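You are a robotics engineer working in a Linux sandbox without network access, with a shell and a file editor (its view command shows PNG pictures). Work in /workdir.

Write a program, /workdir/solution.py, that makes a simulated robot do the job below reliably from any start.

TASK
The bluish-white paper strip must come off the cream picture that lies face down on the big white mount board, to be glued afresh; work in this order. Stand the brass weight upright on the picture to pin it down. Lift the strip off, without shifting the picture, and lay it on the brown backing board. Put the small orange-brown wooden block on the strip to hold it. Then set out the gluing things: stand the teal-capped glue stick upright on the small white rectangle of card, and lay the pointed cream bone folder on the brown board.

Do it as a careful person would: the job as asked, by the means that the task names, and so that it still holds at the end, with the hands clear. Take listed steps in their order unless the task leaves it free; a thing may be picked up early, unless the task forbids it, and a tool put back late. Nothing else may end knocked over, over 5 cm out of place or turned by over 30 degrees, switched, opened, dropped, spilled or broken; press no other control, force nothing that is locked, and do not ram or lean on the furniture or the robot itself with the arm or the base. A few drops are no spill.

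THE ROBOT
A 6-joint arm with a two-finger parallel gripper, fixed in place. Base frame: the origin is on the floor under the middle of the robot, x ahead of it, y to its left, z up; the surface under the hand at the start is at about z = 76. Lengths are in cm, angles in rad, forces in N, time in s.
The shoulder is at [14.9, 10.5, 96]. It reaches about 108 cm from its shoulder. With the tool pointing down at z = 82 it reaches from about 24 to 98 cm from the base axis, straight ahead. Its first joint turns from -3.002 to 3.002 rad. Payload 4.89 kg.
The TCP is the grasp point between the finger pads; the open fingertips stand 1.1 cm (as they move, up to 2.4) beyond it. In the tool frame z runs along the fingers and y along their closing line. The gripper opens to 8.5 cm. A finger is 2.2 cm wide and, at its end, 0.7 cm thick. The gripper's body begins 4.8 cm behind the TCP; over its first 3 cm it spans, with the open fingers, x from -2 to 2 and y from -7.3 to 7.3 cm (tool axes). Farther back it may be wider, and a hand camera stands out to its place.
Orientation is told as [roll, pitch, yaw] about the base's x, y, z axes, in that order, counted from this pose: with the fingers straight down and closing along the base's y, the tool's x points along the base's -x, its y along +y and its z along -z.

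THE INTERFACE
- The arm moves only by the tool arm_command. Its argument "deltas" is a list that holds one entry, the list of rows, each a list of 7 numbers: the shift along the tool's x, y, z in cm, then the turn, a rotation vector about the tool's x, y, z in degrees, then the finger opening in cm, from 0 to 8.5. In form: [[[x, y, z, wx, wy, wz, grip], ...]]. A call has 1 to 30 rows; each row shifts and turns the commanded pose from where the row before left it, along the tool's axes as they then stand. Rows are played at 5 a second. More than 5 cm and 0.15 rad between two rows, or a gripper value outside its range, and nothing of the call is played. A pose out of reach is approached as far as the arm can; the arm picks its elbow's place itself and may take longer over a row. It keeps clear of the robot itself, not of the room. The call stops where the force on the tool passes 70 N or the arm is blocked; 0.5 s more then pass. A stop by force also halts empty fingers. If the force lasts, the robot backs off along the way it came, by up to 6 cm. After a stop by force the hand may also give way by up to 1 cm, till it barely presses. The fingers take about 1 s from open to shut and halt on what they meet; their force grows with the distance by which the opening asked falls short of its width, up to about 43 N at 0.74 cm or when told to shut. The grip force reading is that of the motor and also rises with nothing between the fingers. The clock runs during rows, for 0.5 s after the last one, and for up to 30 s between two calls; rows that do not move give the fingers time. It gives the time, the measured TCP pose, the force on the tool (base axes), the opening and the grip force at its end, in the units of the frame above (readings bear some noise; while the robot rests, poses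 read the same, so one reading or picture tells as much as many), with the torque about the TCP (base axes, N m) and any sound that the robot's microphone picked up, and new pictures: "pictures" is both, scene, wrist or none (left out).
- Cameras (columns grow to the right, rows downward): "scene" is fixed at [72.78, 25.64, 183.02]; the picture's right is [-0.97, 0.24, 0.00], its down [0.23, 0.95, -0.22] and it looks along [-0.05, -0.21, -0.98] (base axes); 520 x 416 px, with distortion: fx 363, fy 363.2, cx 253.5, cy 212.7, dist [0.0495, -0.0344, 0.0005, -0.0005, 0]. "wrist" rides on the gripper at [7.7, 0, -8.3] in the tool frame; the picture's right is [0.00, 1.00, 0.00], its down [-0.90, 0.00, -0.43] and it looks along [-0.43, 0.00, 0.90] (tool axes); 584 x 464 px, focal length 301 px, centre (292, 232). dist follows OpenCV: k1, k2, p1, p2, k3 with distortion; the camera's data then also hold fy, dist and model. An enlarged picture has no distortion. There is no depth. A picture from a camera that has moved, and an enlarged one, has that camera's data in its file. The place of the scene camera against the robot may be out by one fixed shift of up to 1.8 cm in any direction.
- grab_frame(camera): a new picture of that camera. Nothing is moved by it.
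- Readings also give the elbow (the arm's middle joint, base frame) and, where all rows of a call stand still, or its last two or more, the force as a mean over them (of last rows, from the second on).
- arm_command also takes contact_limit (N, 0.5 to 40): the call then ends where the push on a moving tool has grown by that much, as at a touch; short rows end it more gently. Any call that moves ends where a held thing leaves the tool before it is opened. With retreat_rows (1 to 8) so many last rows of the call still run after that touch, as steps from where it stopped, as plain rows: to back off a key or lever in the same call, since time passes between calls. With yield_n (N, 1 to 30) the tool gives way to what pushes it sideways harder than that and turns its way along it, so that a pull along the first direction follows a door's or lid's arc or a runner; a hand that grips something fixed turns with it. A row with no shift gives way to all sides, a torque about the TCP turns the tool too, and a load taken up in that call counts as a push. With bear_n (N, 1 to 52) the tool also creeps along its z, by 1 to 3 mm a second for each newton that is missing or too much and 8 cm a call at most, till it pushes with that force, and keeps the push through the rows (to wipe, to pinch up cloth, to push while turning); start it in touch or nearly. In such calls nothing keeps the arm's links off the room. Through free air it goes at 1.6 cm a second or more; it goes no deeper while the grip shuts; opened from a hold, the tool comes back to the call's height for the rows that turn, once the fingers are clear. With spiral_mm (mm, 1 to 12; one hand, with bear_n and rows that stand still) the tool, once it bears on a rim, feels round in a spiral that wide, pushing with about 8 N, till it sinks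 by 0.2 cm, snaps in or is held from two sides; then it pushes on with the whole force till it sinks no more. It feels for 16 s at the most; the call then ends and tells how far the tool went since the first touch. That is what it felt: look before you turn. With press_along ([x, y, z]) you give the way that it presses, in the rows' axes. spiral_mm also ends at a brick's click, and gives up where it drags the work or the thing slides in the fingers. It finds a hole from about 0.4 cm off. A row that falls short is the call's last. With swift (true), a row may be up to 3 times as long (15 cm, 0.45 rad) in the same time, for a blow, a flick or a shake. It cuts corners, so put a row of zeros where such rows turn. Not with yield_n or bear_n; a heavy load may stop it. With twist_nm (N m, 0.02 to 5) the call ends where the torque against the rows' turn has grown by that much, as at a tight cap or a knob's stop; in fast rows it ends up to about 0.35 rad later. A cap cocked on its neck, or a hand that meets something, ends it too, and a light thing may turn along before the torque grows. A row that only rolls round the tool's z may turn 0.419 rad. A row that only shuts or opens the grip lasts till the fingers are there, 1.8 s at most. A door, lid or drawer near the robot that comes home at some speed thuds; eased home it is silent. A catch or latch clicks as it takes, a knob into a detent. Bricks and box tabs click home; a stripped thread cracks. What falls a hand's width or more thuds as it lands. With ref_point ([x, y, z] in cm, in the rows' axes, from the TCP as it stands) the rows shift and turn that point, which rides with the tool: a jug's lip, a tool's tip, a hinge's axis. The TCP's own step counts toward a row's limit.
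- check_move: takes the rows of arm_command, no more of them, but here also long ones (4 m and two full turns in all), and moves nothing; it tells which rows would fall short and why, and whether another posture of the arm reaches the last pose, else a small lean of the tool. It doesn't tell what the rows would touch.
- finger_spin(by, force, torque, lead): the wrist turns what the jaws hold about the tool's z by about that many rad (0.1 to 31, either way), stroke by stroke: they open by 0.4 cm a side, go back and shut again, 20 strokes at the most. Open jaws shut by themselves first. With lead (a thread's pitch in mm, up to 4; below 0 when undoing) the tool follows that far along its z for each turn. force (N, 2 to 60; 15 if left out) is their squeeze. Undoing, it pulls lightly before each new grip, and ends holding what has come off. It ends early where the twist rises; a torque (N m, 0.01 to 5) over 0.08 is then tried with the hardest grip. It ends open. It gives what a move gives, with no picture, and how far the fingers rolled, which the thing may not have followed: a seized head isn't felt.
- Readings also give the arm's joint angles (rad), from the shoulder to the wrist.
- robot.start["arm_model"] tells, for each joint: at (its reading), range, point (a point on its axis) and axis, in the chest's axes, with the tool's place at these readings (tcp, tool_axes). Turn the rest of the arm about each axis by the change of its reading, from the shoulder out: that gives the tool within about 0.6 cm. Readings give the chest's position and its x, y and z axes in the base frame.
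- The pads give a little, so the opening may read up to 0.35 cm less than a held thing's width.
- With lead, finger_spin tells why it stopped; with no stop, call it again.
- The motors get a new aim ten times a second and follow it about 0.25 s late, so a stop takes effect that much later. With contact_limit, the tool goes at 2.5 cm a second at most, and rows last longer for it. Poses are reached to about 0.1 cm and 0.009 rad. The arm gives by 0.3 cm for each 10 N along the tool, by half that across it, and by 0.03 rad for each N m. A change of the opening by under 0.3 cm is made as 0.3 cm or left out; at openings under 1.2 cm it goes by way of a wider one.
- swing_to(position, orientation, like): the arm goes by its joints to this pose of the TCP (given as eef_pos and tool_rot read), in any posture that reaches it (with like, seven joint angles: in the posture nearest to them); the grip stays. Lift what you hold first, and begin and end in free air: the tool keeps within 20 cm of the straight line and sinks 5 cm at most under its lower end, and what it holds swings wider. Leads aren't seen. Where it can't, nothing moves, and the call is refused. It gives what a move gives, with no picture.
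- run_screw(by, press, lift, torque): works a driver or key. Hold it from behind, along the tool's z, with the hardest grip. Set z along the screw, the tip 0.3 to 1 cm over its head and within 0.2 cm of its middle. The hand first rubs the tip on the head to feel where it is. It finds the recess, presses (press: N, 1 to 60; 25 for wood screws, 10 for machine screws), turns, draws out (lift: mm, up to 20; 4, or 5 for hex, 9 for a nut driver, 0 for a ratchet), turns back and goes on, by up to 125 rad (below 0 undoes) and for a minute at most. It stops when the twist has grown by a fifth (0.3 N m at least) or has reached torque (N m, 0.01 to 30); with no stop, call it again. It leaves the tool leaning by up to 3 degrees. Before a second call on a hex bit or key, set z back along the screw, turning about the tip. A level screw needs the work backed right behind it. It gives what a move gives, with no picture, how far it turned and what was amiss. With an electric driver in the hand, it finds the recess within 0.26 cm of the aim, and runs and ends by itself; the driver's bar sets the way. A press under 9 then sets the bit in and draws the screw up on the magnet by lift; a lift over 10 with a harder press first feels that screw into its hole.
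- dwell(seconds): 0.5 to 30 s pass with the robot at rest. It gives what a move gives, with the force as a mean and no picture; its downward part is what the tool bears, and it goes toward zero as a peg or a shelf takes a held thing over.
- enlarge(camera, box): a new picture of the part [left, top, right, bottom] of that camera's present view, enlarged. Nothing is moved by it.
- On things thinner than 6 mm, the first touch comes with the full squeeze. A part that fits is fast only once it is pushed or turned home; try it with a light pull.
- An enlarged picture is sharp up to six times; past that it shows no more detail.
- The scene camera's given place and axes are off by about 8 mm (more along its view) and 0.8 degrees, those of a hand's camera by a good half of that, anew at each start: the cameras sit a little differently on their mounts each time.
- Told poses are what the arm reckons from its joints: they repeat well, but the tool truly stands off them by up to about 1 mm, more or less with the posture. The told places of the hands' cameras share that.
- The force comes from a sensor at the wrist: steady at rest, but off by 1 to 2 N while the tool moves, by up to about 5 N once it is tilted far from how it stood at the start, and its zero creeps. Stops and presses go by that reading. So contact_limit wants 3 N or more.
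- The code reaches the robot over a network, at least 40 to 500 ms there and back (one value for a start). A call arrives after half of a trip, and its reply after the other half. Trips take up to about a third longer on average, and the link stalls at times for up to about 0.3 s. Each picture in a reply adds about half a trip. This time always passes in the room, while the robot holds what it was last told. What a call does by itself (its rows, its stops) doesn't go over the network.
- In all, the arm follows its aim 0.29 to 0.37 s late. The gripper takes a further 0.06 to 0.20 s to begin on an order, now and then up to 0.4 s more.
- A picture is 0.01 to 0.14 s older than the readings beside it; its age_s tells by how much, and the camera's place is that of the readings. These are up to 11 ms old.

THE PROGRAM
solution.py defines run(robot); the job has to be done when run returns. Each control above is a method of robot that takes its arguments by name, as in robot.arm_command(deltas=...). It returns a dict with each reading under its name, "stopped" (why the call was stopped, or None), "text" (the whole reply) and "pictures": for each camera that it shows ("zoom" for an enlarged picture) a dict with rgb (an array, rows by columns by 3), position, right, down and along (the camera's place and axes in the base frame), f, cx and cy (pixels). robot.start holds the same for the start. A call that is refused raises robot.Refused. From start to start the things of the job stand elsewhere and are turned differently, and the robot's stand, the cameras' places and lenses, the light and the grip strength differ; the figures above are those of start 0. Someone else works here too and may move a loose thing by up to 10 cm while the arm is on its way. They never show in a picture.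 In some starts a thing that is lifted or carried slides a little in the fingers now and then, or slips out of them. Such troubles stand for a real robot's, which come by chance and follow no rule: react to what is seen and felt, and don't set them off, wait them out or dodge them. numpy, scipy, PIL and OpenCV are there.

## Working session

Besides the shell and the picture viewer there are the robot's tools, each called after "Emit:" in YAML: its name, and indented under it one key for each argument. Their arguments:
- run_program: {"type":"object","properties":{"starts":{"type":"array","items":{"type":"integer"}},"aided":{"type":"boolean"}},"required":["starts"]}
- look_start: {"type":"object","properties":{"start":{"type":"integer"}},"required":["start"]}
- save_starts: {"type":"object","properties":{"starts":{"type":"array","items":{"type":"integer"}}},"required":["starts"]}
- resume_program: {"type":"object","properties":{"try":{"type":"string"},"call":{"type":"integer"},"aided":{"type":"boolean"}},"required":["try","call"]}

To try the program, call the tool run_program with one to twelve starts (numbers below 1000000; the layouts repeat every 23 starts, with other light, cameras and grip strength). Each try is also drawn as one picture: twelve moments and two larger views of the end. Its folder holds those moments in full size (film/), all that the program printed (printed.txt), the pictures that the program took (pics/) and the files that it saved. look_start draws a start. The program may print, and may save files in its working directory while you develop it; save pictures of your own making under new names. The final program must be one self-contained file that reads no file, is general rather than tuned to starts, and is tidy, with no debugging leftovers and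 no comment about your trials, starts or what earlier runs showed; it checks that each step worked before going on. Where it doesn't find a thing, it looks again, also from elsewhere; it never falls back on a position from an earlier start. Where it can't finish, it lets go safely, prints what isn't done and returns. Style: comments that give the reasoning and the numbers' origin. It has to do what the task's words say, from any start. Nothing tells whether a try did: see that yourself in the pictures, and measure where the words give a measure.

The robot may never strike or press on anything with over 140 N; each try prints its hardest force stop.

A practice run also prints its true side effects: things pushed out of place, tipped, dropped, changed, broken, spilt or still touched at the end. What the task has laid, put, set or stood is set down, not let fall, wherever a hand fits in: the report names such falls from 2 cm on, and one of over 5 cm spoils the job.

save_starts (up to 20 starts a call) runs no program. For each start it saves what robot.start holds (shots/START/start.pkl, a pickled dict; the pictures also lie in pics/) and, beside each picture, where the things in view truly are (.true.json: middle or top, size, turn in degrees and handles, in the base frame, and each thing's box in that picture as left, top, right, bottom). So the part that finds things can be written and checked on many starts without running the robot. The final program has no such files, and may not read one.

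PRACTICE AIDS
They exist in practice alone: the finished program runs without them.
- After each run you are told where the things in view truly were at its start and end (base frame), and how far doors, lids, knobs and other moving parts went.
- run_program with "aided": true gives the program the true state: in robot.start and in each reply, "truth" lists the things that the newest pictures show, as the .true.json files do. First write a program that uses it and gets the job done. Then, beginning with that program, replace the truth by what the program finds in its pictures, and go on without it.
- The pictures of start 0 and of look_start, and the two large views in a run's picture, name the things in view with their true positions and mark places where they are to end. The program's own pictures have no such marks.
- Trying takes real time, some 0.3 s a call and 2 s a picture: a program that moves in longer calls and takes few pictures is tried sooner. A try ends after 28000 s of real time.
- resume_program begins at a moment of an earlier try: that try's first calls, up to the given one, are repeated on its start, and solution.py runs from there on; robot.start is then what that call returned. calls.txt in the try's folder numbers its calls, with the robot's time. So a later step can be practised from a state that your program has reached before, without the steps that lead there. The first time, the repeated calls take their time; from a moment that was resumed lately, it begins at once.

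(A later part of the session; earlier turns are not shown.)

```bash
cd /workdir && wc -l dev/p1_vision.py dev/p2_arm.py dev/p3_job.py dev/hook.py && cat dev/p3_job.py
```

```text
  514 dev/p1_vision.py
  189 dev/p2_arm.py
  618 dev/p3_job.py
   81 dev/hook.py
 1402 total


# ---------------------------------------------------------------- carrying low

CARRY_GAP = 1.6  # under a carried thing, over bare table: a slip is then a harmless fall
PASS_GAP = 0.9  # over anything that it has to cross


class Route:
    """A low way for the hand and its load. Tall things are gone round rather than over,
    and the way keeps off the picture where it can."""

    def __init__(self, arm, load, clutter, things, mount):
        """`load` is a set of points on the held thing, in tool axes."""
        self.arm, self.mount = arm, mount
        self.body = np.vstack([load, hand_points(arm.width)])
        # The arm cuts corners, hence 2 cm of margin, save at the ends, which may be tight.
        self.tight, self.wide = (clutter.relief(things, margin) for margin in (0.4, 2.0))
        self.ends = []

    def lowered(self, pose):
        """The pose as low as it may be, and the cost of passing through it."""
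        points = self.body @ pose.axes.T
        from_end = min(np.linalg.norm(pose.p[:2] - end.p[:2]) + 8 * abs(wrap(pose.yaw - end.yaw))
                       for end in self.ends)
        under = (self.tight if from_end < 3 else self.wide)(pose.p[:2] + points[:, :2])
        z = (np.maximum(under + PASS_GAP, CARRY_GAP) - points[:, 2]).max()
        fall = z + points[:, 2].min()
        pose = pose.at_z(TABLE + z)
        return pose, (1 + (fall / 2.5) ** 3 + 2 * (self.mount.depth(pose.p[:2]) > -2)
                      + 1000 * (not self.arm.reaches(pose)))

    def leg(self, start, goal):
        """Rows of 2 cm are 10 cm/s, too slow to tip the glue stick should it land."""
        poses, costs = zip(*map(self.lowered, self.arm.path(start, goal.at_z(start.p[2]), 2.0)))
        return sum(costs), list(poses)

    def search(self, start, goal, depth):
        """The straight leg or the best way by one more point, with its legs improved in turn."""
        cost, poses = self.leg(start, goal)
        if depth == 0 or cost < 1.5 * len(poses):
            return poses
        a, b = start.p[:2], goal.p[:2]
        heading = np.arctan2(*(b - a)[::-1])
        places = [end + 9 * unit(k * np.pi / 4) for end in (a, b) for k in range(8)]
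        places += [(a + b) / 2 + side * unit(heading + np.pi / 2) for side in (0, 7, -7, 14, -14, 22, -22)]
        best = None
        for xy, yaw in product(places, (start.yaw, goal.yaw, start.yaw + wrap(heading - start.yaw, np.pi))):
            via = Pose(np.r_[xy, start.p[2]], yaw, (start.lean + goal.lean) / 2)
            total = self.leg(start, via)[0]
            total += self.leg(via, goal)[0] if total < cost else 0
            if total < cost:
                cost, best = total, via
        return self.search(start, best, depth - 1) + self.search(best, goal, depth - 1) if best else poses

    def to(self, goal):
        """Poses from over the hand's place to over `goal`. The height changes by at most
        2.5 cm a row, and is there a row early since the arm lags."""
        start = self.arm.pose
        self.ends = [start, goal]
        poses = [self.lowered(start)[0]] + self.search(start, goal, 2)
        rows = np.arange(len(poses))
        slack = 2.5 * np.maximum(np.abs(rows[:, None] - rows) - 1, 0)
        heights = (np.array([pose.p[2] for pose in poses]) - slack).max(axis=1)
        return [pose.at_z(z) for pose, z in zip(poses, heights)]


# ---------------------------------------------------------------- the job

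HOVER = TABLE + 14.5  # TCP height at which the fingertips pass 2 cm over the glue stick
SURVEY = TABLE + 25.0  # from here the hand camera takes in a whole board
MOVED = 13.0  # search radius for a thing that someone may have moved by 10 cm
PINCH = 4.2  # shut from this opening, the fingers raise one clean fold in the strip
STRIP_HANG = 13.2  # how far the ends of the pinched strip hang below the TCP
STRIP_SPREAD = 8.5  # and how far to each side
RIDGE = (4.0, 4.7, 1.8)  # the size of the fold that stays in the strip
LAID_LENGTH = 28.5  # the strip's length with that fold
ATTEMPTS = 6


class Unfinished(Exception):
    """A step can't be completed."""


@dataclass
class Grasp:
    pose: Pose
    opening: float  # on the way in and out
    cost: float


class Job:
    def __init__(self, robot):
        self.robot = robot
        self.arm = Arm(robot)
        self.fix = {"scene": np.zeros(6), "wrist": np.zeros(6)}
        self.first_view = View(robot.start["pictures"]["scene"], self.fix["scene"])
        self.middle = self.first_view.ground(self.first_view.matrix[:2, 2], TABLE)[0]
        self.table_colour = None  # as the hand camera shows it
        self.view = None  # the hand camera's last view
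        self.known = {}  # name -> Thing, where last seen
        self.fresh = set()  # things measured from above since anything was last touched
        self.clutter = Clutter(self.middle)
        self.held = None  # the name of the thing in the fingers
        self.load = None  # points on it, in tool axes
        self.set_down = set()  # things that the hand has set down rather than lost
        self.ridge = None  # the fold in the laid strip
        self.missed = {}  # name -> Thing, as it lay when a close view last failed to show it

    # ------------------------------------------------------------ looking

    def glance(self, frames=1):
        """A view of the hand camera; of several frames, the darkest."""
        hulls, pose = self.arm.hand_hulls(), self.arm.pose
        if self.held:
            hulls.append(pose.p + self.load @ pose.axes.T)
        picture = min((self.robot.grab_frame(camera="wrist")["pictures"]["wrist"] for _ in range(frames)),
                      key=lambda frame: frame["rgb"].mean())
        self.view = View(picture, self.fix["wrist"], hulls, self.table_colour)
        return self.view

    def lying_about(self):
        return [thing for thing in self.known.values() if thing.name != self.held]

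    def snap(self, wanted, radius=MOVED):
        """Take a view and measure the wanted thing in it; True if it shows. Other things
        are measured too if they lie steeply below, where perspective does little harm."""
        view, found = self.glance(), False
        if wanted == "strip" and view.overexposed.mean() > 0.1:  # the exposure flickers by some 5 %
            view = self.glance(frames=8)
        for last in self.lying_about():
            steep = np.linalg.norm(last.xy - view.position[:2]) < 0.7 * (view.position[2] - TABLE)
            if last.name == wanted or steep:
                thing = find(view, last, self.known, radius if last.name == wanted else MOVED)
                if thing is not None:
                    self.known[last.name] = thing
                    found |= last.name == wanted
                    if steep and not self.held:
                        self.fresh.add(last.name)
        self.clutter.note(view, self.lying_about())
        return found

    def rise(self, z=HOVER):
        """Go up to at least this height: straight up as far as that is within reach."""
        pose = self.arm.pose
        if pose.p[2] < TABLE + 7.5:
            self.arm.shift_z(TABLE + 8 - pose.p[2])
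        if self.arm.pose.p[2] < z - 0.5:
            self.arm.move(self.arm.drawn_in(pose.at_z(z)))

    def stand_over(self, xy, z=SURVEY, turn=0.0):
        """Bring the camera over a place, with the hand turned by `turn` from the bearing.
        For a far place the tool leans toward it."""
        yaw = self.arm.bearing(xy) + turn
        for lean in (0.0, 0.15, 0.3) if turn == 0 else (0.0,):
            pose = Pose(np.r_[xy - (z - TABLE) * np.tan(lean) * unit(yaw), z], yaw, lean)
            if self.arm.reaches(pose):
                break
        self.rise()
        self.arm.opening = FULLY_OPEN
        self.arm.move(self.arm.drawn_in(pose))

    def from_afar(self, like, radius):
        """Sightings of a thing by the fixed camera, also with the arm drawn aside."""
        for aside in (0.0, -0.9, 0.9):
            if aside:
                self.stand_over(self.arm.pivot + 45 * unit(self.arm.bearing(self.middle) + aside))
            view = View(self.robot.grab_frame(camera="scene")["pictures"]["scene"], self.fix["scene"])
            thing = find(view, like, self.known, radius)
            if thing is not None:
                yield thing

    def guesses(self, name):
        """Where to look for a thing, as (place, turn of the hand, search radius): where it
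        was, where the fixed camera shows it, and last the whole working area. The strip
        is only sought nearby, as the ruler looks like it."""
        if name in self.known:
            yield from ((self.known[name].xy, turn, MOVED + 4 * abs(turn)) for turn in (0.0, 1.2, -1.2))
        if name == "strip":
            return
        yield from ((thing.xy, 0.0, MOVED) for thing in self.from_afar(Thing.at(name, self.middle), 70))
        for aside, radius in product((0.0, -0.45, 0.45), (80, 55)):
            yield self.arm.pivot + radius * unit(self.arm.bearing(self.middle) + aside), 0.0, 30

    def locate(self, name):
        """Find a thing and measure it from above."""
        if name in self.fresh:
            return self.known[name]
        for xy, turn, radius in self.guesses(name):
            self.known[name] = replace(self.known.get(name) or Thing.at(name, xy), xy=xy)
            self.stand_over(xy, turn=turn)
            if not self.snap(name, radius):
                continue
            if np.linalg.norm(self.known[name].xy - xy) > 8:
                self.stand_over(self.known[name].xy, turn=turn)
                if not self.snap(name):
                    continue
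            self.fresh.add(name)
            return self.known[name]
        if name == "strip":  # if it is washed out in the hand camera, the fixed one has to do
            for strip in self.from_afar(self.known[name], MOVED):
                self.known[name] = strip
                return strip
        raise Unfinished(f"the {name} is nowhere to be seen")

    def survey(self):
        """Find everything, and calibrate both cameras on the mount board."""
        scene = self.first_view
        mount = find(scene, Thing.at("mount", self.middle), {}, 70)
        if mount is not None:
            self.known["mount"] = mount
        mount = self.locate("mount")
        # Views from other sides and heights separate the camera's error from the board's place.
        views, mounts = [self.view], [mount]
        for turn, z in ((1.3, SURVEY - 4), (-1.3, SURVEY + 4)):
            self.stand_over(mount.xy, z, turn)
            if self.snap("mount") and np.linalg.norm(self.known["mount"].xy - mount.xy) < 3:
                views.append(self.view)
                mounts.append(self.known["mount"])
        self.table_colour = np.median([view.table_colour for view in views], axis=0)
        # The spreads are the errors stated for the two cameras' mounts.
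        self.fix["wrist"], self.known["mount"] = calibrate(views, mounts, 0.5, 0.008)
        mount = find(scene, mount, {}, 6)
        if mount is not None:
            self.fix["scene"], _ = calibrate([scene], [mount], 1.5, 0.012, self.known["mount"])
        for name in ("board", "card", "weight", "block", "glue", "folder"):
            thing = find(scene, Thing.at(name, self.middle), self.known, 70)
            if thing is not None:
                self.known[name] = thing
        self.clutter = Clutter(self.middle)  # drawn anew, now that the cameras are right
        for view in views:
            self.clutter.note(view, self.lying_about())
        self.known["strip"] = Thing.at("strip", self.known["mount"].xy, self.known["mount"].angle)
        self.locate("strip")
        for name in ("glue", "weight", "block", "folder"):  # the hand has to keep clear of these
            if name not in self.known:
                self.locate(name)

    # ------------------------------------------------------------ planning

    def standing(self, besides):
        """The known things that rise from the table."""
        things = [thing for thing in self.known.values() if thing.name not in FLAT and thing.name != besides]
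        return things + ([self.ridge] if self.ridge and besides != "strip" else [])

    def obstacles(self, besides):
        """Points on all that the hand must not touch."""
        rims = self.clutter.rims()
        return np.vstack([at_height(rims, TABLE + h) for h in (0.5, 2.0, CLUTTER)] + [
            at_height(thing.outline(), TABLE + h) for thing in self.standing(besides)
            for h in np.linspace(0.3, thing.height, int(thing.height) + 2)])

    def grasps(self, thing):
        """Ways to take a thing from above, across its width, each with a cost."""
        opening = min(thing.width + 1.8, FULLY_OPEN)
        # The fingertips stop just over the table. The weight is held by its disc.
        tips, top = (0.4, DISC_HEIGHT) if thing.name == "weight" else (0.15, thing.height)
        yaws = np.arange(24) * np.pi / 12 if thing.is_round else thing.angle + np.array([0, np.pi])
        offsets = (0.0,) if thing.is_round else thing.length * np.array([0, 0.12, -0.12, 0.25, -0.25])
        leans = (0.0, 0.17, -0.17, 0.35, -0.35)
        if thing.name == "glue" and thing.is_round:  # as deep as the pads are long
            tips = thing.height - 3.7
        elif thing.name == "glue":  # a fallen stick: leaning back, so as to lean forward once it stands
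            tips, yaws, offsets, leans = 0.3, (thing.angle,), (1.5, 2.5, 0.5), (-0.8, -0.65, -0.95)
        for yaw, offset, lean in product(yaws, offsets, leans):
            z = tips + tip_length(thing.width) * np.cos(lean) + PAD_HALF_WIDTH * abs(np.sin(lean))
            xy = thing.world((offset, 0)) - (z - (tips + top) / 2) * np.tan(lean) * unit(yaw)
            yield Grasp(Pose(np.r_[xy, TABLE + z], yaw, lean), opening,
                        6 * abs(lean - leans[0]) + 0.4 * abs(offset - offsets[0]))

    def pose_cost(self, pose, opening, obstacles):
        """Infinite if the hand can't get there or comes within 0.3 cm of something (about
        the error of the calibrated camera); else it prefers 2 cm of room and a plain wrist."""
        if not (self.arm.reaches(pose) and self.arm.reaches(pose.at_z(max(pose.p[2] + 2, TABLE + 8)))):
            return np.inf
        near = obstacles[np.linalg.norm(obstacles[:, :2] - pose.p[:2], axis=1) < 20]
        room = pose.clearance(opening, near)
        if room < 0.3:
            return np.inf
        return 2 * max(0.0, 2 - room) ** 2 + 0.2 * abs(wrap(pose.yaw - self.arm.bearing(pose.p)))

    def best_spot(self, thing, grasp, spots, obstacles, limit=np.inf):
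        """Of `spots`, pairs of a cost and a place for the thing, the cheapest one under
        `limit` for this grasp. Returns its cost and the hand's pose there, or None."""
        best = None
        for cost, spot in sorted(spots, key=lambda pair: pair[0]):
< truncated lines 293-330 >
...w from here.
            if now.lies_like(thing) and (seen or attempt):
                grasp.pose = grasp.pose.carried(thing, now)
                if np.isfinite(self.pose_cost(grasp.pose, grasp.opening, self.obstacles(name))):
                    return now, grasp
        raise Unfinished(f"the hand finds no room to take the {name} and set it down")

    def descend(self, pose, gap):
        """Go down to `gap` over a pose. False if something was met on the way."""
        upper = pose.at_z(max(pose.p[2] + gap, TABLE + 8))
        return all(self.arm.move(goal, step=0.5, contact_limit=6) for goal in (upper, pose.shifted(z=gap))
                   if goal.p[2] < self.arm.pose.p[2] - 0.2)

    def still_there(self, thing):
        """Whether the thing shows between the fingers. If it seemed gone from this very
        place before and then was found here again, the close view is not to be trusted."""
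        if thing.name in self.missed and thing.lies_like(self.missed[thing.name]):
            return True
        if is_gone(self.glance(), thing, self.known, MOVED):
            self.missed[thing.name] = thing
            return False
        return True

    def close_in(self, thing, grasp):
        """Go down until the fingertips are 1.2 cm over the thing. It may have been moved
        on the way, so make sure that it is still there."""
        self.fresh.clear()
        self.set_down.discard(thing.name)
        self.arm.fingers(grasp.opening)
        gap = TABLE + thing.height + 1.2 + tip_length(grasp.opening) - grasp.pose.p[2]
        return self.descend(grasp.pose, max(gap, 1.0)) and self.still_there(thing)

    def holds(self, thing):
        """Whether the fingers are held apart by about the thing's width. The block may lie
        on its side; the strip is two layers, and more would be the picture."""
        least, most = {"block": (thing.height, thing.width), "strip": (0, 0)}.get(thing.name, (thing.width,) * 2)
        return self.arm.grips and least - 0.55 < self.arm.width < most + 0.3

    def pick(self, thing, grasp):
        """Go down round a thing and grip it. Leaves the pose of the grip in `grasp`."""
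        arm = self.arm
        if not self.close_in(thing, grasp):
            return False
        if thing.height < 2:
            # A low thing is gripped right over the table, so feel for the table. The
            # fingertips come out as they shut; that and 0.1 cm is left under them.
            lift = tip_length(thing.width) - tip_length(grasp.opening) + 0.1
            if not (self.descend(grasp.pose, 0.7) and arm.touch(1.7)) or arm.pose.p[2] > grasp.pose.p[2] + 0.3:
                return False
            level = arm.pose.p[2] + lift
            for _ in range(3):  # the first step only takes the push off
                if abs(level - arm.pose.p[2]) > 0.05:
                    arm.shift_z(level - arm.pose.p[2])
        elif not self.descend(grasp.pose, 0.0):
            return False
        if not self.still_there(thing):
            return False
        # Asking 0.5 cm under its width squeezes the thin cap with some 25 N instead of 43.
        squeeze = thing.width - 0.5 if thing.name == "glue" else 0.0
        arm.fingers(*np.linspace(grasp.opening, thing.width, 5)[1:], squeeze, squeeze)
        grasp.pose = grasp.pose.at_z(arm.pose.p[2])
        self.held, self.load = thing.name, (thing.solid() - grasp.pose.p) @ grasp.pose.axes
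        return self.holds(thing)

    def carry(self, thing, onto, destination):
        """Take the held thing over the pose that `destination()` gives, and look whether
        the thing `onto` is still there. Returns that pose, or None if it didn't get there."""
        for _ in range(ATTEMPTS):
            support, goal = self.known[onto], destination()
            if goal is None:
                break
            poses = Route(self.arm, self.load, self.clutter, self.standing(thing.name), self.known["mount"]).to(goal)
            lift = self.arm.path(self.arm.pose, poses[0], 0.8)
            arrived = self.arm.follow(lift + poses[1:]) and self.holds(thing)
            self.known[thing.name] = replace(thing, xy=self.arm.pose.p[:2])
            if not arrived:
                break
            if not self.snap(onto) or self.known[onto].lies_like(support):
                return goal
        return None

    def lower(self, pose):
        """Bring the held thing down on its support; the last of the way goes by feel."""
        return not self.descend(pose, 1.2) or self.arm.touch(3.0)

    def let_go(self, opening):
        """Ease the squeeze off before opening, or the thing twists as it comes free."""
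        if self.arm.grips:
            self.arm.fingers(*np.repeat(np.clip(self.arm.width + np.array([-0.4, 0, 0.4]), 0, FULLY_OPEN), 2))
        self.arm.fingers(opening, opening)
        self.held = None
        self.rise()

    def abandon(self, opening):
        """After a mishap: whatever is still in the fingers is lowered to rest, then let go."""
        if self.held:
            self.arm.fingers(self.arm.opening)
            if self.arm.grips:
                self.arm.touch(self.arm.pose.p[2] - TABLE)
        self.let_go(opening)

    def transfer(self, name, onto, spots, in_place):
        """See to it that a thing has been set down at one of `spots()` on the thing `onto`.
        One that has fallen there is taken up again and set down properly."""
        for attempts_left in range(ATTEMPTS, -1, -1):
            self.locate(onto)
            thing = self.locate(name)
            if name in self.set_down and in_place(thing):
                return
            if not attempts_left:
                raise Unfinished(f"the {name} did not get onto the {onto}")
            thing, grasp = self.approach(name, self.grasps, spots, HOVER + 5 * (name == "glue"))
            pose = self.pick(thing, grasp) and self.carry(
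                thing, onto, lambda: self.best_spot(thing, grasp, spots(), self.obstacles(name))[1])
            if pose and self.lower(pose) and self.holds(thing):
                if name == "weight":  # it twists as it comes free, and would turn the picture along
                    self.arm.shift_z(0.15)
                self.set_down.add(name)
                self.let_go(grasp.opening)
            else:
                self.abandon(grasp.opening)

    # ------------------------------------------------------------ the weight

    def picture_spots(self):
        """The picture lies in the middle of the mount board, 16.4 cm wide, with the strip
        along one edge. The weight goes near its middle, 1.2 cm or more from the strip."""
        mount, strip = self.known["mount"], self.known["strip"]
        spots = []
        for u, v in product((0, 2, -2, 4, -4, 6, -6), (0, 0.7, -0.7, 1.5, -1.5, 3, -3)):
            xy = mount.world((u, v))
            gap = -strip.depth(xy) - SIZE["weight"][0] / 2
            if gap > 1.2:
                cost = 0.15 * abs(u) + 0.2 * abs(v) + max(0.0, 2 - gap)
                spots += [(cost, Thing.at("weight", xy, angle)) for angle in np.arange(12) * np.pi / 6]
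        return spots

    def on_picture(self, weight):
        # The picture's half sizes are 14.1 and 8.2 cm; the weight's radius is 2.5.
        return (np.all(np.abs(self.known["mount"].local(weight.xy)) < (11.0, 5.2))
                and self.known["strip"].depth(weight.xy) < -2.7)

    def stand_weight(self):
        self.transfer("weight", "mount", self.picture_spots, self.on_picture)

    # ------------------------------------------------------------ the strip

    def pinches(self, strip):
        """The strip lies flat, so it is pinched up from above with the fingers closing
        along its length, at its middle so that the two halves hang alike."""
        for side, offset in product((1, -1), (0.0, 2.0, -2.0, 4.0, -4.0)):
            p = np.r_[strip.world((offset, 0)), TABLE + strip.height + tip_length(PINCH)]
            yield Grasp(Pose(p, strip.angle + side * np.pi / 2), PINCH, abs(offset))

    def strip_pose(self, strip, grasp):
        """Where to lay the strip: lengthwise on the brown board, leaving the near third
        free for the folder. The paper bends, so the tool may lean to reach a far board."""
        board = self.known["board"]
        away = np.sign(unit(self.arm.bearing(board.xy)) @ board.axes[1])
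        obstacles = self.obstacles("strip")
        best, limit = None, np.inf
        for u, v, flip, lean in product((0, 1, -1), (2, 0.5, -1, -2), (0, np.pi), range(-4, 5)):
            spot = replace(strip, xy=board.world((u, away * v)), angle=board.angle + flip)
            pose = replace(grasp.pose.carried(strip, spot), lean=0.09 * lean)
            cost = 0.3 * abs(u) + 0.2 * (2 - v) + abs(lean)
            if cost < limit and self.arm.reaches(pose.at_z(TABLE + STRIP_HANG + CARRY_GAP)):
                cost += self.pose_cost(pose, PINCH, obstacles)
                if cost < limit:
                    best, limit = pose, cost
        return best

    def pinch(self, strip, grasp):
        """Press the fingertips on the strip and shut them; it buckles up between them.
        With 5 N the pads take the strip along, but not the pinned picture under it."""
        arm = self.arm
        if not (self.close_in(strip, grasp) and arm.touch(2.2)):
            return False
        arm.fingers(*[PINCH] * 4, bear_n=5)
        arm.fingers(*np.arange(PINCH - 0.5, 0, -0.5), 0, 0, 0, bear_n=5)
        arm.fingers(0)
        hanging = product(np.linspace(-1, 1, 5), np.linspace(-1, 1, 25))
        self.held = "strip"
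        self.load = np.array([(u * strip.width / 2, v * STRIP_SPREAD, STRIP_HANG * abs(v)) for u, v in hanging])
        return self.holds(strip)

    def lay(self, strip, pose):
        """Lower the hanging strip so that its ends slide outward. The fingers open with a
        light push on it, which draws the fold flat again as far as it will go."""
        arm = self.arm
        if arm.move(pose.shifted(z=1.2), step=0.8):
            arm.touch(2.5)
        if not self.holds(strip):
            return False
        arm.fingers(0, 0, 0, bear_n=3)
        arm.fingers(*np.linspace(1.3, PINCH, 7), bear_n=3)
        self.known["strip"] = Thing("strip", arm.pose.p[:2], pose.yaw + np.pi / 2, LAID_LENGTH, *SIZE["strip"][1:])
        self.ridge = Thing("ridge", arm.pose.p[:2], pose.yaw + np.pi / 2, *RIDGE)
        return True

    def on_board(self, thing):
        return self.known["board"].depth(thing.outline()).min() > -0.5

    def move_strip(self):
        for attempts_left in range(ATTEMPTS, -1, -1):
            self.locate("board")
            strip = self.locate("strip")
            if "strip" in self.set_down and self.on_board(strip):
                return
            if not attempts_left:
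                raise Unfinished("the strip did not get onto the brown board")
            strip, grasp = self.approach("strip", self.pinches, lambda: [(0.0, self.known["strip"])], HOVER + 4)
            if self.strip_pose(strip, grasp) is None:
                raise Unfinished("the brown board is out of reach")
            pose = self.pinch(strip, grasp) and self.carry(strip, "board", lambda: self.strip_pose(strip, grasp))
            if pose and self.lay(strip, pose):
                self.set_down.add("strip")
                self.let_go(PINCH)
            else:
                self.abandon(PINCH)

    # ------------------------------------------------------------ block, glue stick, folder

    def strip_spots(self):
        """Flat parts of the strip, clear of its fold. Lengthwise the block rests on it
        entirely; crosswise is for when reach demands it."""
        strip = self.known["strip"]
        ridge = strip.local(self.ridge.xy)[0]
        spots = []
        for u, turn in product(np.arange(-10, 10.1, 0.5), np.radians([0, 20, -20, 45, -45, 90])):
            reach = SIZE["block"][0] / 2 * np.cos(turn) + SIZE["block"][1] / 2 * abs(np.sin(turn))
            if abs(u - ridge) - reach > 2.8 and abs(u) + reach < strip.length / 2 - 0.8:
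                cost = 0.1 * abs(u) + 2.5 * abs(np.sin(turn))
                spots += [(cost, Thing.at("block", strip.world((u, 0)), strip.angle + turn + flip))
                          for flip in (0, np.pi)]
        return spots

    def on_strip(self, block):
        return self.known["strip"].depth(block.xy) > 1.0

    def put_block(self):
        self.transfer("block", "strip", self.strip_spots, self.on_strip)

    def card_spots(self):
        """The card's middle, or a little along it if that gives the hand more room for
        taking the folder afterwards."""
        card, folder = self.known["card"], self.known["folder"]
        spots = []
        for u in (0, 2, -2, 4, -4):
            xy = card.world((u, 0))
            cost = 0.2 * abs(u) + 0.5 * max(0.0, 10 - np.linalg.norm(xy - folder.xy))
            spots += [(cost, Thing.at("glue", xy, angle)) for angle in np.arange(12) * np.pi / 6]
        return spots

    def on_card(self, glue):
        return glue.is_round and self.known["card"].depth(glue.xy) > glue.width / 2 + 0.3

    def stand_glue(self):
        self.transfer("glue", "card", self.card_spots, self.on_card)

    def board_spots(self):
        """Places on the brown board with room both from its edges and from the strip."""
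        board, strip = self.known["board"], self.known["strip"]
        spots = []
        for u, v, turn in product(np.arange(-10, 10.1, 2), np.arange(-9.5, 10, 0.5), (0, 0.3, -0.3, 0.7, -0.7)):
            spot = Thing.at("folder", board.world((u, v)), board.angle + turn)
            outline = spot.outline()
            room = min(board.depth(outline).min(), -strip.depth(outline).max())
            if room > 0.7:
                cost = max(0.0, 3 - room) + 0.03 * abs(u) + abs(turn)
                spots += [(cost, spot), (cost, replace(spot, angle=spot.angle + np.pi))]
        return spots

    def lay_folder(self):
        self.transfer("folder", "board", self.board_spots, self.on_board)


def run(robot):
    job = Job(robot)
    steps = {"stand the weight on the picture": job.stand_weight,
             "lay the strip on the brown board": job.move_strip,
             "put the block on the strip": job.put_block,
             "stand the glue stick on the card": job.stand_glue,
             "lay the bone folder on the brown board": job.lay_folder}
    undone, current = list(steps), None
    try:
        job.survey()
        # A step that already holds only looks, so the second round is the final check.
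        for current in 2 * list(steps):
            steps[current]()
            undone = [text for text in undone if text != current]
        current = None
    except (Unfinished, robot.Refused) as trouble:
        print(f"Stopped: {trouble}. Not done:", "; ".join(text for text in steps if text in undone + [current]))
        job.abandon(job.arm.opening if not job.held else min(job.arm.width + 2, FULLY_OPEN))
    job.rise(SURVEY)
```

```bash
cd /workdir && cat dev/p2_arm.py && cat dev/hook.py && cat build.sh
```

```text
# ---------------------------------------------------------------- the hand and the arm

FULLY_OPEN = 8.5
PAD_HALF_WIDTH = 1.1


def tip_length(opening):
    """How far the fingertips stand beyond the TCP, measured by touching the table."""
    return float(np.interp(opening, [0, 2, 3, 4, 5, 6.5, 8.5], [2.4, 2.4, 2.35, 2.23, 2.09, 1.74, 1.06]))


def hand_boxes(opening):
    """The half of the hand at y > 0, as (low, high) corners in tool axes; measured in
    side views of the hand."""
    y, tip = opening / 2, tip_length(opening)
    return np.array([
        [(-1.1, y, tip - 3.8), (1.1, y + 0.7, tip)],  # pad
        [(-1.1, y + 0.7, tip - 4.3), (1.1, y + 1.4, tip - 0.6)],  # its backing
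        [(-1.9, y - 0.2, tip - 6.0), (1.9, y + 3.2, tip - 3.9)],  # knuckle
        [(-2.0, 0.0, -9.6), (2.0, 6.3 + 0.12 * opening, tip - 6.0)],  # links and palm
        [(-3.8, 0.0, -20.0), (3.8, 3.8, -10.3)],  # body
        [(-5.8, 0.0, -12.4), (-2.9, 1.9, -8.5)],  # box on its side
        [(2.9, 0.0, -12.0), (10.0, 1.6, -8.2)],  # camera
    ])


def hand_points(opening):
    """Points about 1 cm apart all through the parts of the hand that come near the table."""
    boxes = np.delete(hand_boxes(opening), 4, axis=0)
    half = np.array([point for low, high in boxes for point in product(
        *(np.linspace(a, b, int(b - a) + 2) for a, b in zip(low[:2], high[:2])), (low[2], high[2]))])
    return np.vstack([half, half * (1, -1, 1)])


@dataclass
class Pose:
    """A pose of the TCP. The fingers close across `yaw`, the camera trails behind, and
    `lean` tips the fingers forward about their closing line."""
    p: np.ndarray
    yaw: float
    lean: float = 0.0
    roll: float = 0.0

    @cached_property
    def axes(self):
        turn = Rotation.from_euler("xyz", [self.roll, -self.lean, self.yaw])
        return turn.as_matrix() @ np.diag([-1.0, 1.0, -1.0])

    def shifted(self, x=0.0, y=0.0, z=0.0):
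        return replace(self, p=self.p + (x, y, z))

    def at_z(self, z):
        return self.shifted(z=z - self.p[2])

    def carried(self, start, end):
        """This pose after the thing in its fingers has gone from `start` to `end`."""
        if end.height > start.height:  # stood up by a quarter turn about the closing line
            up, back = start.local(self.p[:2])[0] + start.length / 2, self.p[2] - TABLE - start.height / 2
            return Pose(np.r_[end.world((-back, 0)), TABLE + up], end.angle, self.lean + np.pi / 2)
        return replace(self, p=np.r_[end.world(start.local(self.p[:2])), self.p[2]],
                       yaw=self.yaw + end.angle - start.angle)

    def clearance(self, opening, points):
        """The least distance from the hand to these points."""
        local = (points - self.p) @ self.axes
        local[:, 1] = np.abs(local[:, 1])
        low, high = hand_boxes(opening).transpose(1, 0, 2)[:, :, None]
        gaps = np.maximum(np.maximum(low - local, local - high), 0)
        return float(np.sqrt((gaps ** 2).sum(axis=-1).min(initial=100.0)))


class Arm:
    """Moves by poses in the base frame, and knows what it can reach."""

    def __init__(self, robot):
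        self.robot = robot
        self.reading = robot.start
        self.opening = FULLY_OPEN  # the opening last asked for
        model = robot.start["arm_model"]
        base, shoulder, _, elbow, wrist1, wrist2, flange = np.array(model["point"]) + robot.start["chest position"]
        side, link = np.array(model["axis"][1]), np.array(model["axis"][5])
        self.pivot, self.shoulder_z = base[:2], shoulder[2]
        self.side_offset = (flange - base) @ side
        self.span = sum(np.linalg.norm(np.cross(b - a, side)) for a, b in ((shoulder, elbow), (elbow, wrist1)))
        self.link_length = abs((flange - wrist2) @ link)
        self.hand_length = (model["tcp"] - np.array(model["point"][5])) @ model["axis"][6]

    @property
    def pose(self):
        roll, pitch, yaw = self.reading["tool_rot"]
        return Pose(np.array(self.reading["eef_pos"], float), yaw, -pitch, roll)

    @property
    def width(self):
        return self.reading["width"]

    @property
    def grips(self):
        """Whether something keeps the fingers apart; two layers of paper read 0.16 cm."""
        return self.width > self.opening + (0.12 if self.opening else 0.06)

    def bearing(self, xy):
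        """The direction of a point from the first joint's axis."""
        x, y = xy[:2] - self.pivot
        return np.arctan2(y, x)

    def reaches(self, pose):
        """Whether the pose leaves the elbow 1 cm of stretch and the last joint, which
        ends at 3.05 rad, a quarter of a radian."""
        along = pose.axes[:, 2]
        wrist = pose.p - self.hand_length * along
        radius = np.linalg.norm(wrist[:2] - self.pivot)
        if radius < 28:
            return False
        heading = self.bearing(wrist) - np.arcsin(self.side_offset / radius)
        back = np.cross(np.r_[unit(heading + np.pi / 2), 0], along)
        wrist = wrist + self.link_length * back / np.linalg.norm(back)
        span = np.hypot((wrist[:2] - self.pivot) @ unit(heading), wrist[2] - self.shoulder_z)
        return span < self.span - 1.0 and abs(wrap(pose.yaw - heading)) < 2.8

    def drawn_in(self, pose):
        """The pose, drawn toward the robot as far as it takes to reach it."""
        step = -0.5 * unit(self.bearing(pose.p))
        for count in range(80):
            if self.reaches(pose.shifted(*count * step)):
                return pose.shifted(*count * step)
        return pose

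    def play(self, rows, **options):
        """Play rows, 30 to a call. Returns False if the robot stopped them."""
        for first in range(0, len(rows), 30):
            deltas = [[[float(value) for value in row] for row in rows[first:first + 30]]]
            self.reading = self.robot.arm_command(deltas=deltas, pictures="none", **options)
            if self.reading["stopped"]:
                return False
        return True

    def follow(self, poses, **options):
        rows, here = [], self.pose
        for there in poses:
            turn = Rotation.from_matrix(here.axes.T @ there.axes).as_rotvec(degrees=True)
            rows.append([*(there.p - here.p) @ here.axes, *turn, self.opening])
            here = there
        return self.play(rows, **options)

    def path(self, start, goal, step):
        """Poses at most `step` cm and 0.12 rad apart. Radius and bearing change evenly,
        which keeps a long way as well within reach as its ends are; the yaw counts from
        the bearing, so the last joint never runs into its stop."""
        def polar(pose):
            bearing = self.bearing(pose.p)
            return np.array([np.linalg.norm(pose.p[:2] - self.pivot), bearing, pose.p[2],
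                             wrap(pose.yaw - bearing + 0.2) - 0.2, pose.lean, pose.roll])

        first = polar(start)
        change = polar(goal) - first
        change[1] = wrap(change[1])
        way = np.linalg.norm(change[:3] * (1, first[0] + max(change[0], 0), 1))
        turn = np.linalg.norm([change[1] + change[3], change[4], change[5]])
        count = int(max(way / step, turn / 0.12)) + 1
        steps = first + np.arange(1, count + 1)[:, None] / count * change
        return [Pose(np.r_[self.pivot + radius * unit(bearing), z], bearing + yaw, lean, roll)
                for radius, bearing, z, yaw, lean, roll in steps]

    def move(self, goal, step=3.5, **options):
        return self.follow(self.path(self.pose, goal, step), **options)

    def shift_z(self, dz, step=2.0, **options):
        """Go straight up or down."""
        count = int(np.ceil(abs(dz) / step))
        return self.follow([self.pose.shifted(z=dz * k / count) for k in range(1, count + 1)], **options)

    def touch(self, depth):
        """Sink by up to `depth` till something is felt; True if so. At 0.5 cm/s the
        arm's lag of 0.3 s adds only about 5 N to the 3 N asked for."""
        return not self.shift_z(-depth, step=0.1, contact_limit=3)

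    def fingers(self, *openings, **options):
        """Stand still and go through these openings, one to a row."""
        self.opening = openings[-1]
        return self.play([[0] * 6 + [opening] for opening in openings], **options)

    def hand_hulls(self):
        """The fingers and the palm as sets of corners in the base frame."""
        pose = self.pose
        return [pose.p + np.array(list(product(*box.T))) * (1, side, 1) @ pose.axes.T
                for box in hand_boxes(self.width)[:4] for side in (1, -1)]


# ---- development only
import pickle as _pk, time as _tm
_N={'board':'brown backing board','card':'mount board offcut','weight':'brass paper weight','block':'pine offcut','glue':'glue stick','folder':'bone folder','mount':'white mount board','strip':"picture's paper strip"}
_T={}; _LOG=open('log.txt','w'); _V=[]; _C={}; _E=[]; _S={}
def _p(*a): print(*a,file=_LOG,flush=True)
def _r(x): return np.round(np.array(x,float),2).tolist()
class _Spy:
    def __init__(s,r):
        s._r=r; s.start=r.start; s.Refused=r.Refused; s.n=0
        for t in r.start.get('truth') or []: _T[t['name']]=t
    def __getattr__(s,k):
        f=getattr(s._r,k)
        def g(**kw):
            rep=f(**kw); s.n+=1
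            for t in rep.get('truth') or []:
                o=_T.get(t['name']); _T[t['name']]=t
                if o and t['name']=='watercolour picture' and np.abs(np.array(o['own_corners'])-t['own_corners']).max()>0.15: _p('      picture moved',t['own_corners'][::2]); _E.append('picmove')
                if o and 'tilt' in t and (np.abs(np.array(o['centre'])-t['centre']).max()>0.15 or o.get('tilt')!=t['tilt']):
                    _p('      T',t['name'],t['centre'],t.get('yaw'),'tilt',t['tilt'])
                    if t['name'] not in _N.values() and 'tape' not in t['name']: _E.append('moved:'+t['name'])
                if o and t['name']==_N['strip'] and np.abs(np.array(o['own_corners'])-t['own_corners']).max()>0.25: _p('      T strip',t['centre'],t['own_corners'][::2],'top',t['top_z'],t['lies_open'])
            if k=='arm_command':
                _p('   #%d t%.0f n%d'%(s.n,rep['t'],len(kw['deltas'][0])),rep['eef_pos'],_r(rep['tool_rot']),'F',rep['ft_force'],'w',rep['width'],'gf',rep['gripper_force'],{a:b for a,b in kw.items() if a not in('deltas','pictures')} or '',(rep['stopped'] or '')[:50],rep.get('sound',''))
                if rep['stopped'] and 'changed by as much' not in rep['stopped']: _E.append('#%d %s'%(s.n,rep['stopped'][:45]))
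            s.last=rep; _S['n']=s.n
            return rep
        return g
def _wrapm(name,after=None,cls=Job,quiet=False):
    f=getattr(cls,name)
    def g(self,*a,**k):
        if not quiet: _p(name,*[x if isinstance(x,str) else '' for x in a])
        t0=_tm.process_time()
        r=f(self,*a,**k)
        if after: after(self,r,a)
        return r
    setattr(cls,name,g)
def _glance(self,r,a):
    _V.append(dict(picture=self.view.picture,hidden=np.packbits(self.view.hidden),fix=self.fix['wrist'].copy(),truth=dict(_T),known={n:dict(t.__dict__) for n,t in self.known.items()},held=self.held,colour=self.table_colour,call=_S['n'],
        state=_pk.dumps({k:(v if k not in('known','ridge') else ({n:t.__dict__ for n,t in v.items()} if k=='known' else v and v.__dict__)) for k,v in self.__dict__.items() if k in('fix','table_colour','known','held','load','set_down','ridge')}),taken=np.packbits(self.clutter.taken),seenmap=np.packbits(self.clutter.seen),middle=self.middle))
    _S['old']={n:t for n,t in self.known.items()}
def _snap(self,found,a):
    out=[]
    for n,t in sorted(self.known.items()):
        if t is _S['old'][n]: continue
        e=''
        if _N[n] in _T:
            d=np.linalg.norm(t.xy-_T[_N[n]]['centre'][:2]); e='e%.2f'%d
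            if d>1.0 and len(_V)>3: _E.append('v%d %s e%.1f'%(len(_V)-1,n,d))
        out.append('%s(%.1f,%.1f)%s %s'%(n,*t.xy,'LYING' if n=='glue' and not t.is_round else '',e))
    if not found and not self.held: _E.append('v%d no %s'%(len(_V)-1,a[0]))
    _p('  view',len(_V)-1,a[0],found,'|'.join(out))
_wrapm('glance',_glance,quiet=True)
_wrapm('snap',_snap,quiet=True)
_wrapm('survey',lambda s,r,a:_p('  fix',_r(s.fix['wrist'][:3]),_r(np.degrees(s.fix['wrist'][3:])),_r(s.fix['scene'][:3])))
def _bg(s,g,a):
    if g is None: _E.append('nograsp '+a[0].name); return _p('  no grasp')
    _p('  grasp',_r(g.pose.p),'yaw %.2f lean %.2f cost %.2f'%(g.pose.yaw,g.pose.lean,g.cost),'room %.1f'%g.pose.clearance(g.opening,s.obstacles(a[0].name)))
_wrapm('best_grasp',_bg,quiet=True)
def _rt(s,poses,a):
    h=[p.p[2]+(s.body@p.axes.T)[:,2].min()-TABLE for p in poses]
    _p('  route',len(poses),'h',' '.join('%.0f'%x for x in h)); _C.setdefault('h',[]).append(round(float(max(h)),1))
_wrapm('to',_rt,cls=Route,quiet=True)
_ig=is_gone
def is_gone(view,thing,known,radius):
    r=_ig(view,thing,known,radius)
    _p('  view',len(_V)-1,'gone?',thing.name,r,'' if thing.name=='glue' else _r(agreement(view,thing,*look_of(view,thing,known))))
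    if r: _E.append('v%d gone %s'%(len(_V)-1,thing.name))
    return r
def _cnt(n):
    def f(s,r,a):
        k=a[0].name; _C[k]=_C.get(k,'')+(n[0].upper() if r else n[0])
    return f
for _n in ('pick','pinch','carry','lay'): _wrapm(_n,_cnt(_n))
for _n in ('let_go','abandon','stand_weight','move_strip','put_block','stand_glue','lay_folder'): _wrapm(_n)
_run=run
def run(robot):
    try: _run(_Spy(robot))
    finally:
        _pk.dump(_V,open('views.pkl','wb')); print(_C,_E)
#!/bin/sh
cd /workdir; cat dev/p1_vision.py dev/p2_arm.py dev/p3_job.py > dev/sol.py
if [ "$1" = final ]; then cp dev/sol.py solution.py; else cat dev/sol.py dev/hook.py > solution.py; fi
python3 -c "import ast;ast.parse(open('solution.py').read())"
```

```bash
cd /workdir && sed -n 288,335p dev/p3_job.py; ls runs | tail -12
```

```text
                break
            pose = grasp.pose.carried(thing, spot)
            cost += self.pose_cost(pose, grasp.opening, obstacles)
            if cost < limit:
                limit, best = cost, pose
        return limit, best

    def best_grasp(self, thing, grasps, spots):
        """The cheapest grasp, counting what it leaves possible at the destination, or None."""
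        obstacles = self.obstacles(thing.name)
        least = min((cost for cost, _ in spots), default=np.inf)
        rated = [(g.cost + self.pose_cost(g.pose, g.opening, obstacles), g) for g in grasps]
        best, limit = None, np.inf
        for cost, grasp in sorted(rated, key=lambda pair: pair[0]):
            if cost + least >= limit:
                break
            rest, pose = self.best_spot(thing, grasp, spots, obstacles, limit - cost)
            if pose is not None:
                best, limit = grasp, cost + rest
        return best

    # ------------------------------------------------------------ picking and placing

    def approach(self, name, grasps, spots, hover):
        """Hover over a thing, lined up for the best grasp. The thing is measured once more
        from there, and the grasp chosen anew if it has been moved meanwhile."""
        for attempt in range(ATTEMPTS):
            thing = self.locate(name)
            grasp = self.best_grasp(thing, grasps(thing), spots())
            if grasp is None:  # perspective may fake a lack of room, so look from another side
                self.stand_over(thing.xy, turn=1.2 * (-1) ** attempt)
                self.snap(name)
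                continue
            self.arm.move(self.arm.drawn_in(grasp.pose.at_z(hover)))
            self.fresh.discard(name)
            seen, now = self.snap(name), self.known[name]
            # A thing that has been found again after a miss just doesn't show from here.
            if now.lies_like(thing) and (seen or attempt):
                grasp.pose = grasp.pose.carried(thing, now)
                if np.isfinite(self.pose_cost(grasp.pose, grasp.opening, self.obstacles(name))):
                    return now, grasp
        raise Unfinished(f"the hand finds no room to take the {name} and set it down")

    def descend(self, pose, gap):
        """Go down to `gap` over a pose. False if something was met on the way."""
        upper = pose.at_z(max(pose.p[2] + gap, TABLE + 8))
        return all(self.arm.move(goal, step=0.5, contact_limit=6) for goal in (upper, pose.shifted(z=gap))
                   if goal.p[2] < self.arm.pose.p[2] - 0.2)
023_start7
023_start9
024_start66
025_start66
026_start10
026_start11
026_start12
026_start13
026_start14
026_start15
026_start66
026_start9
```

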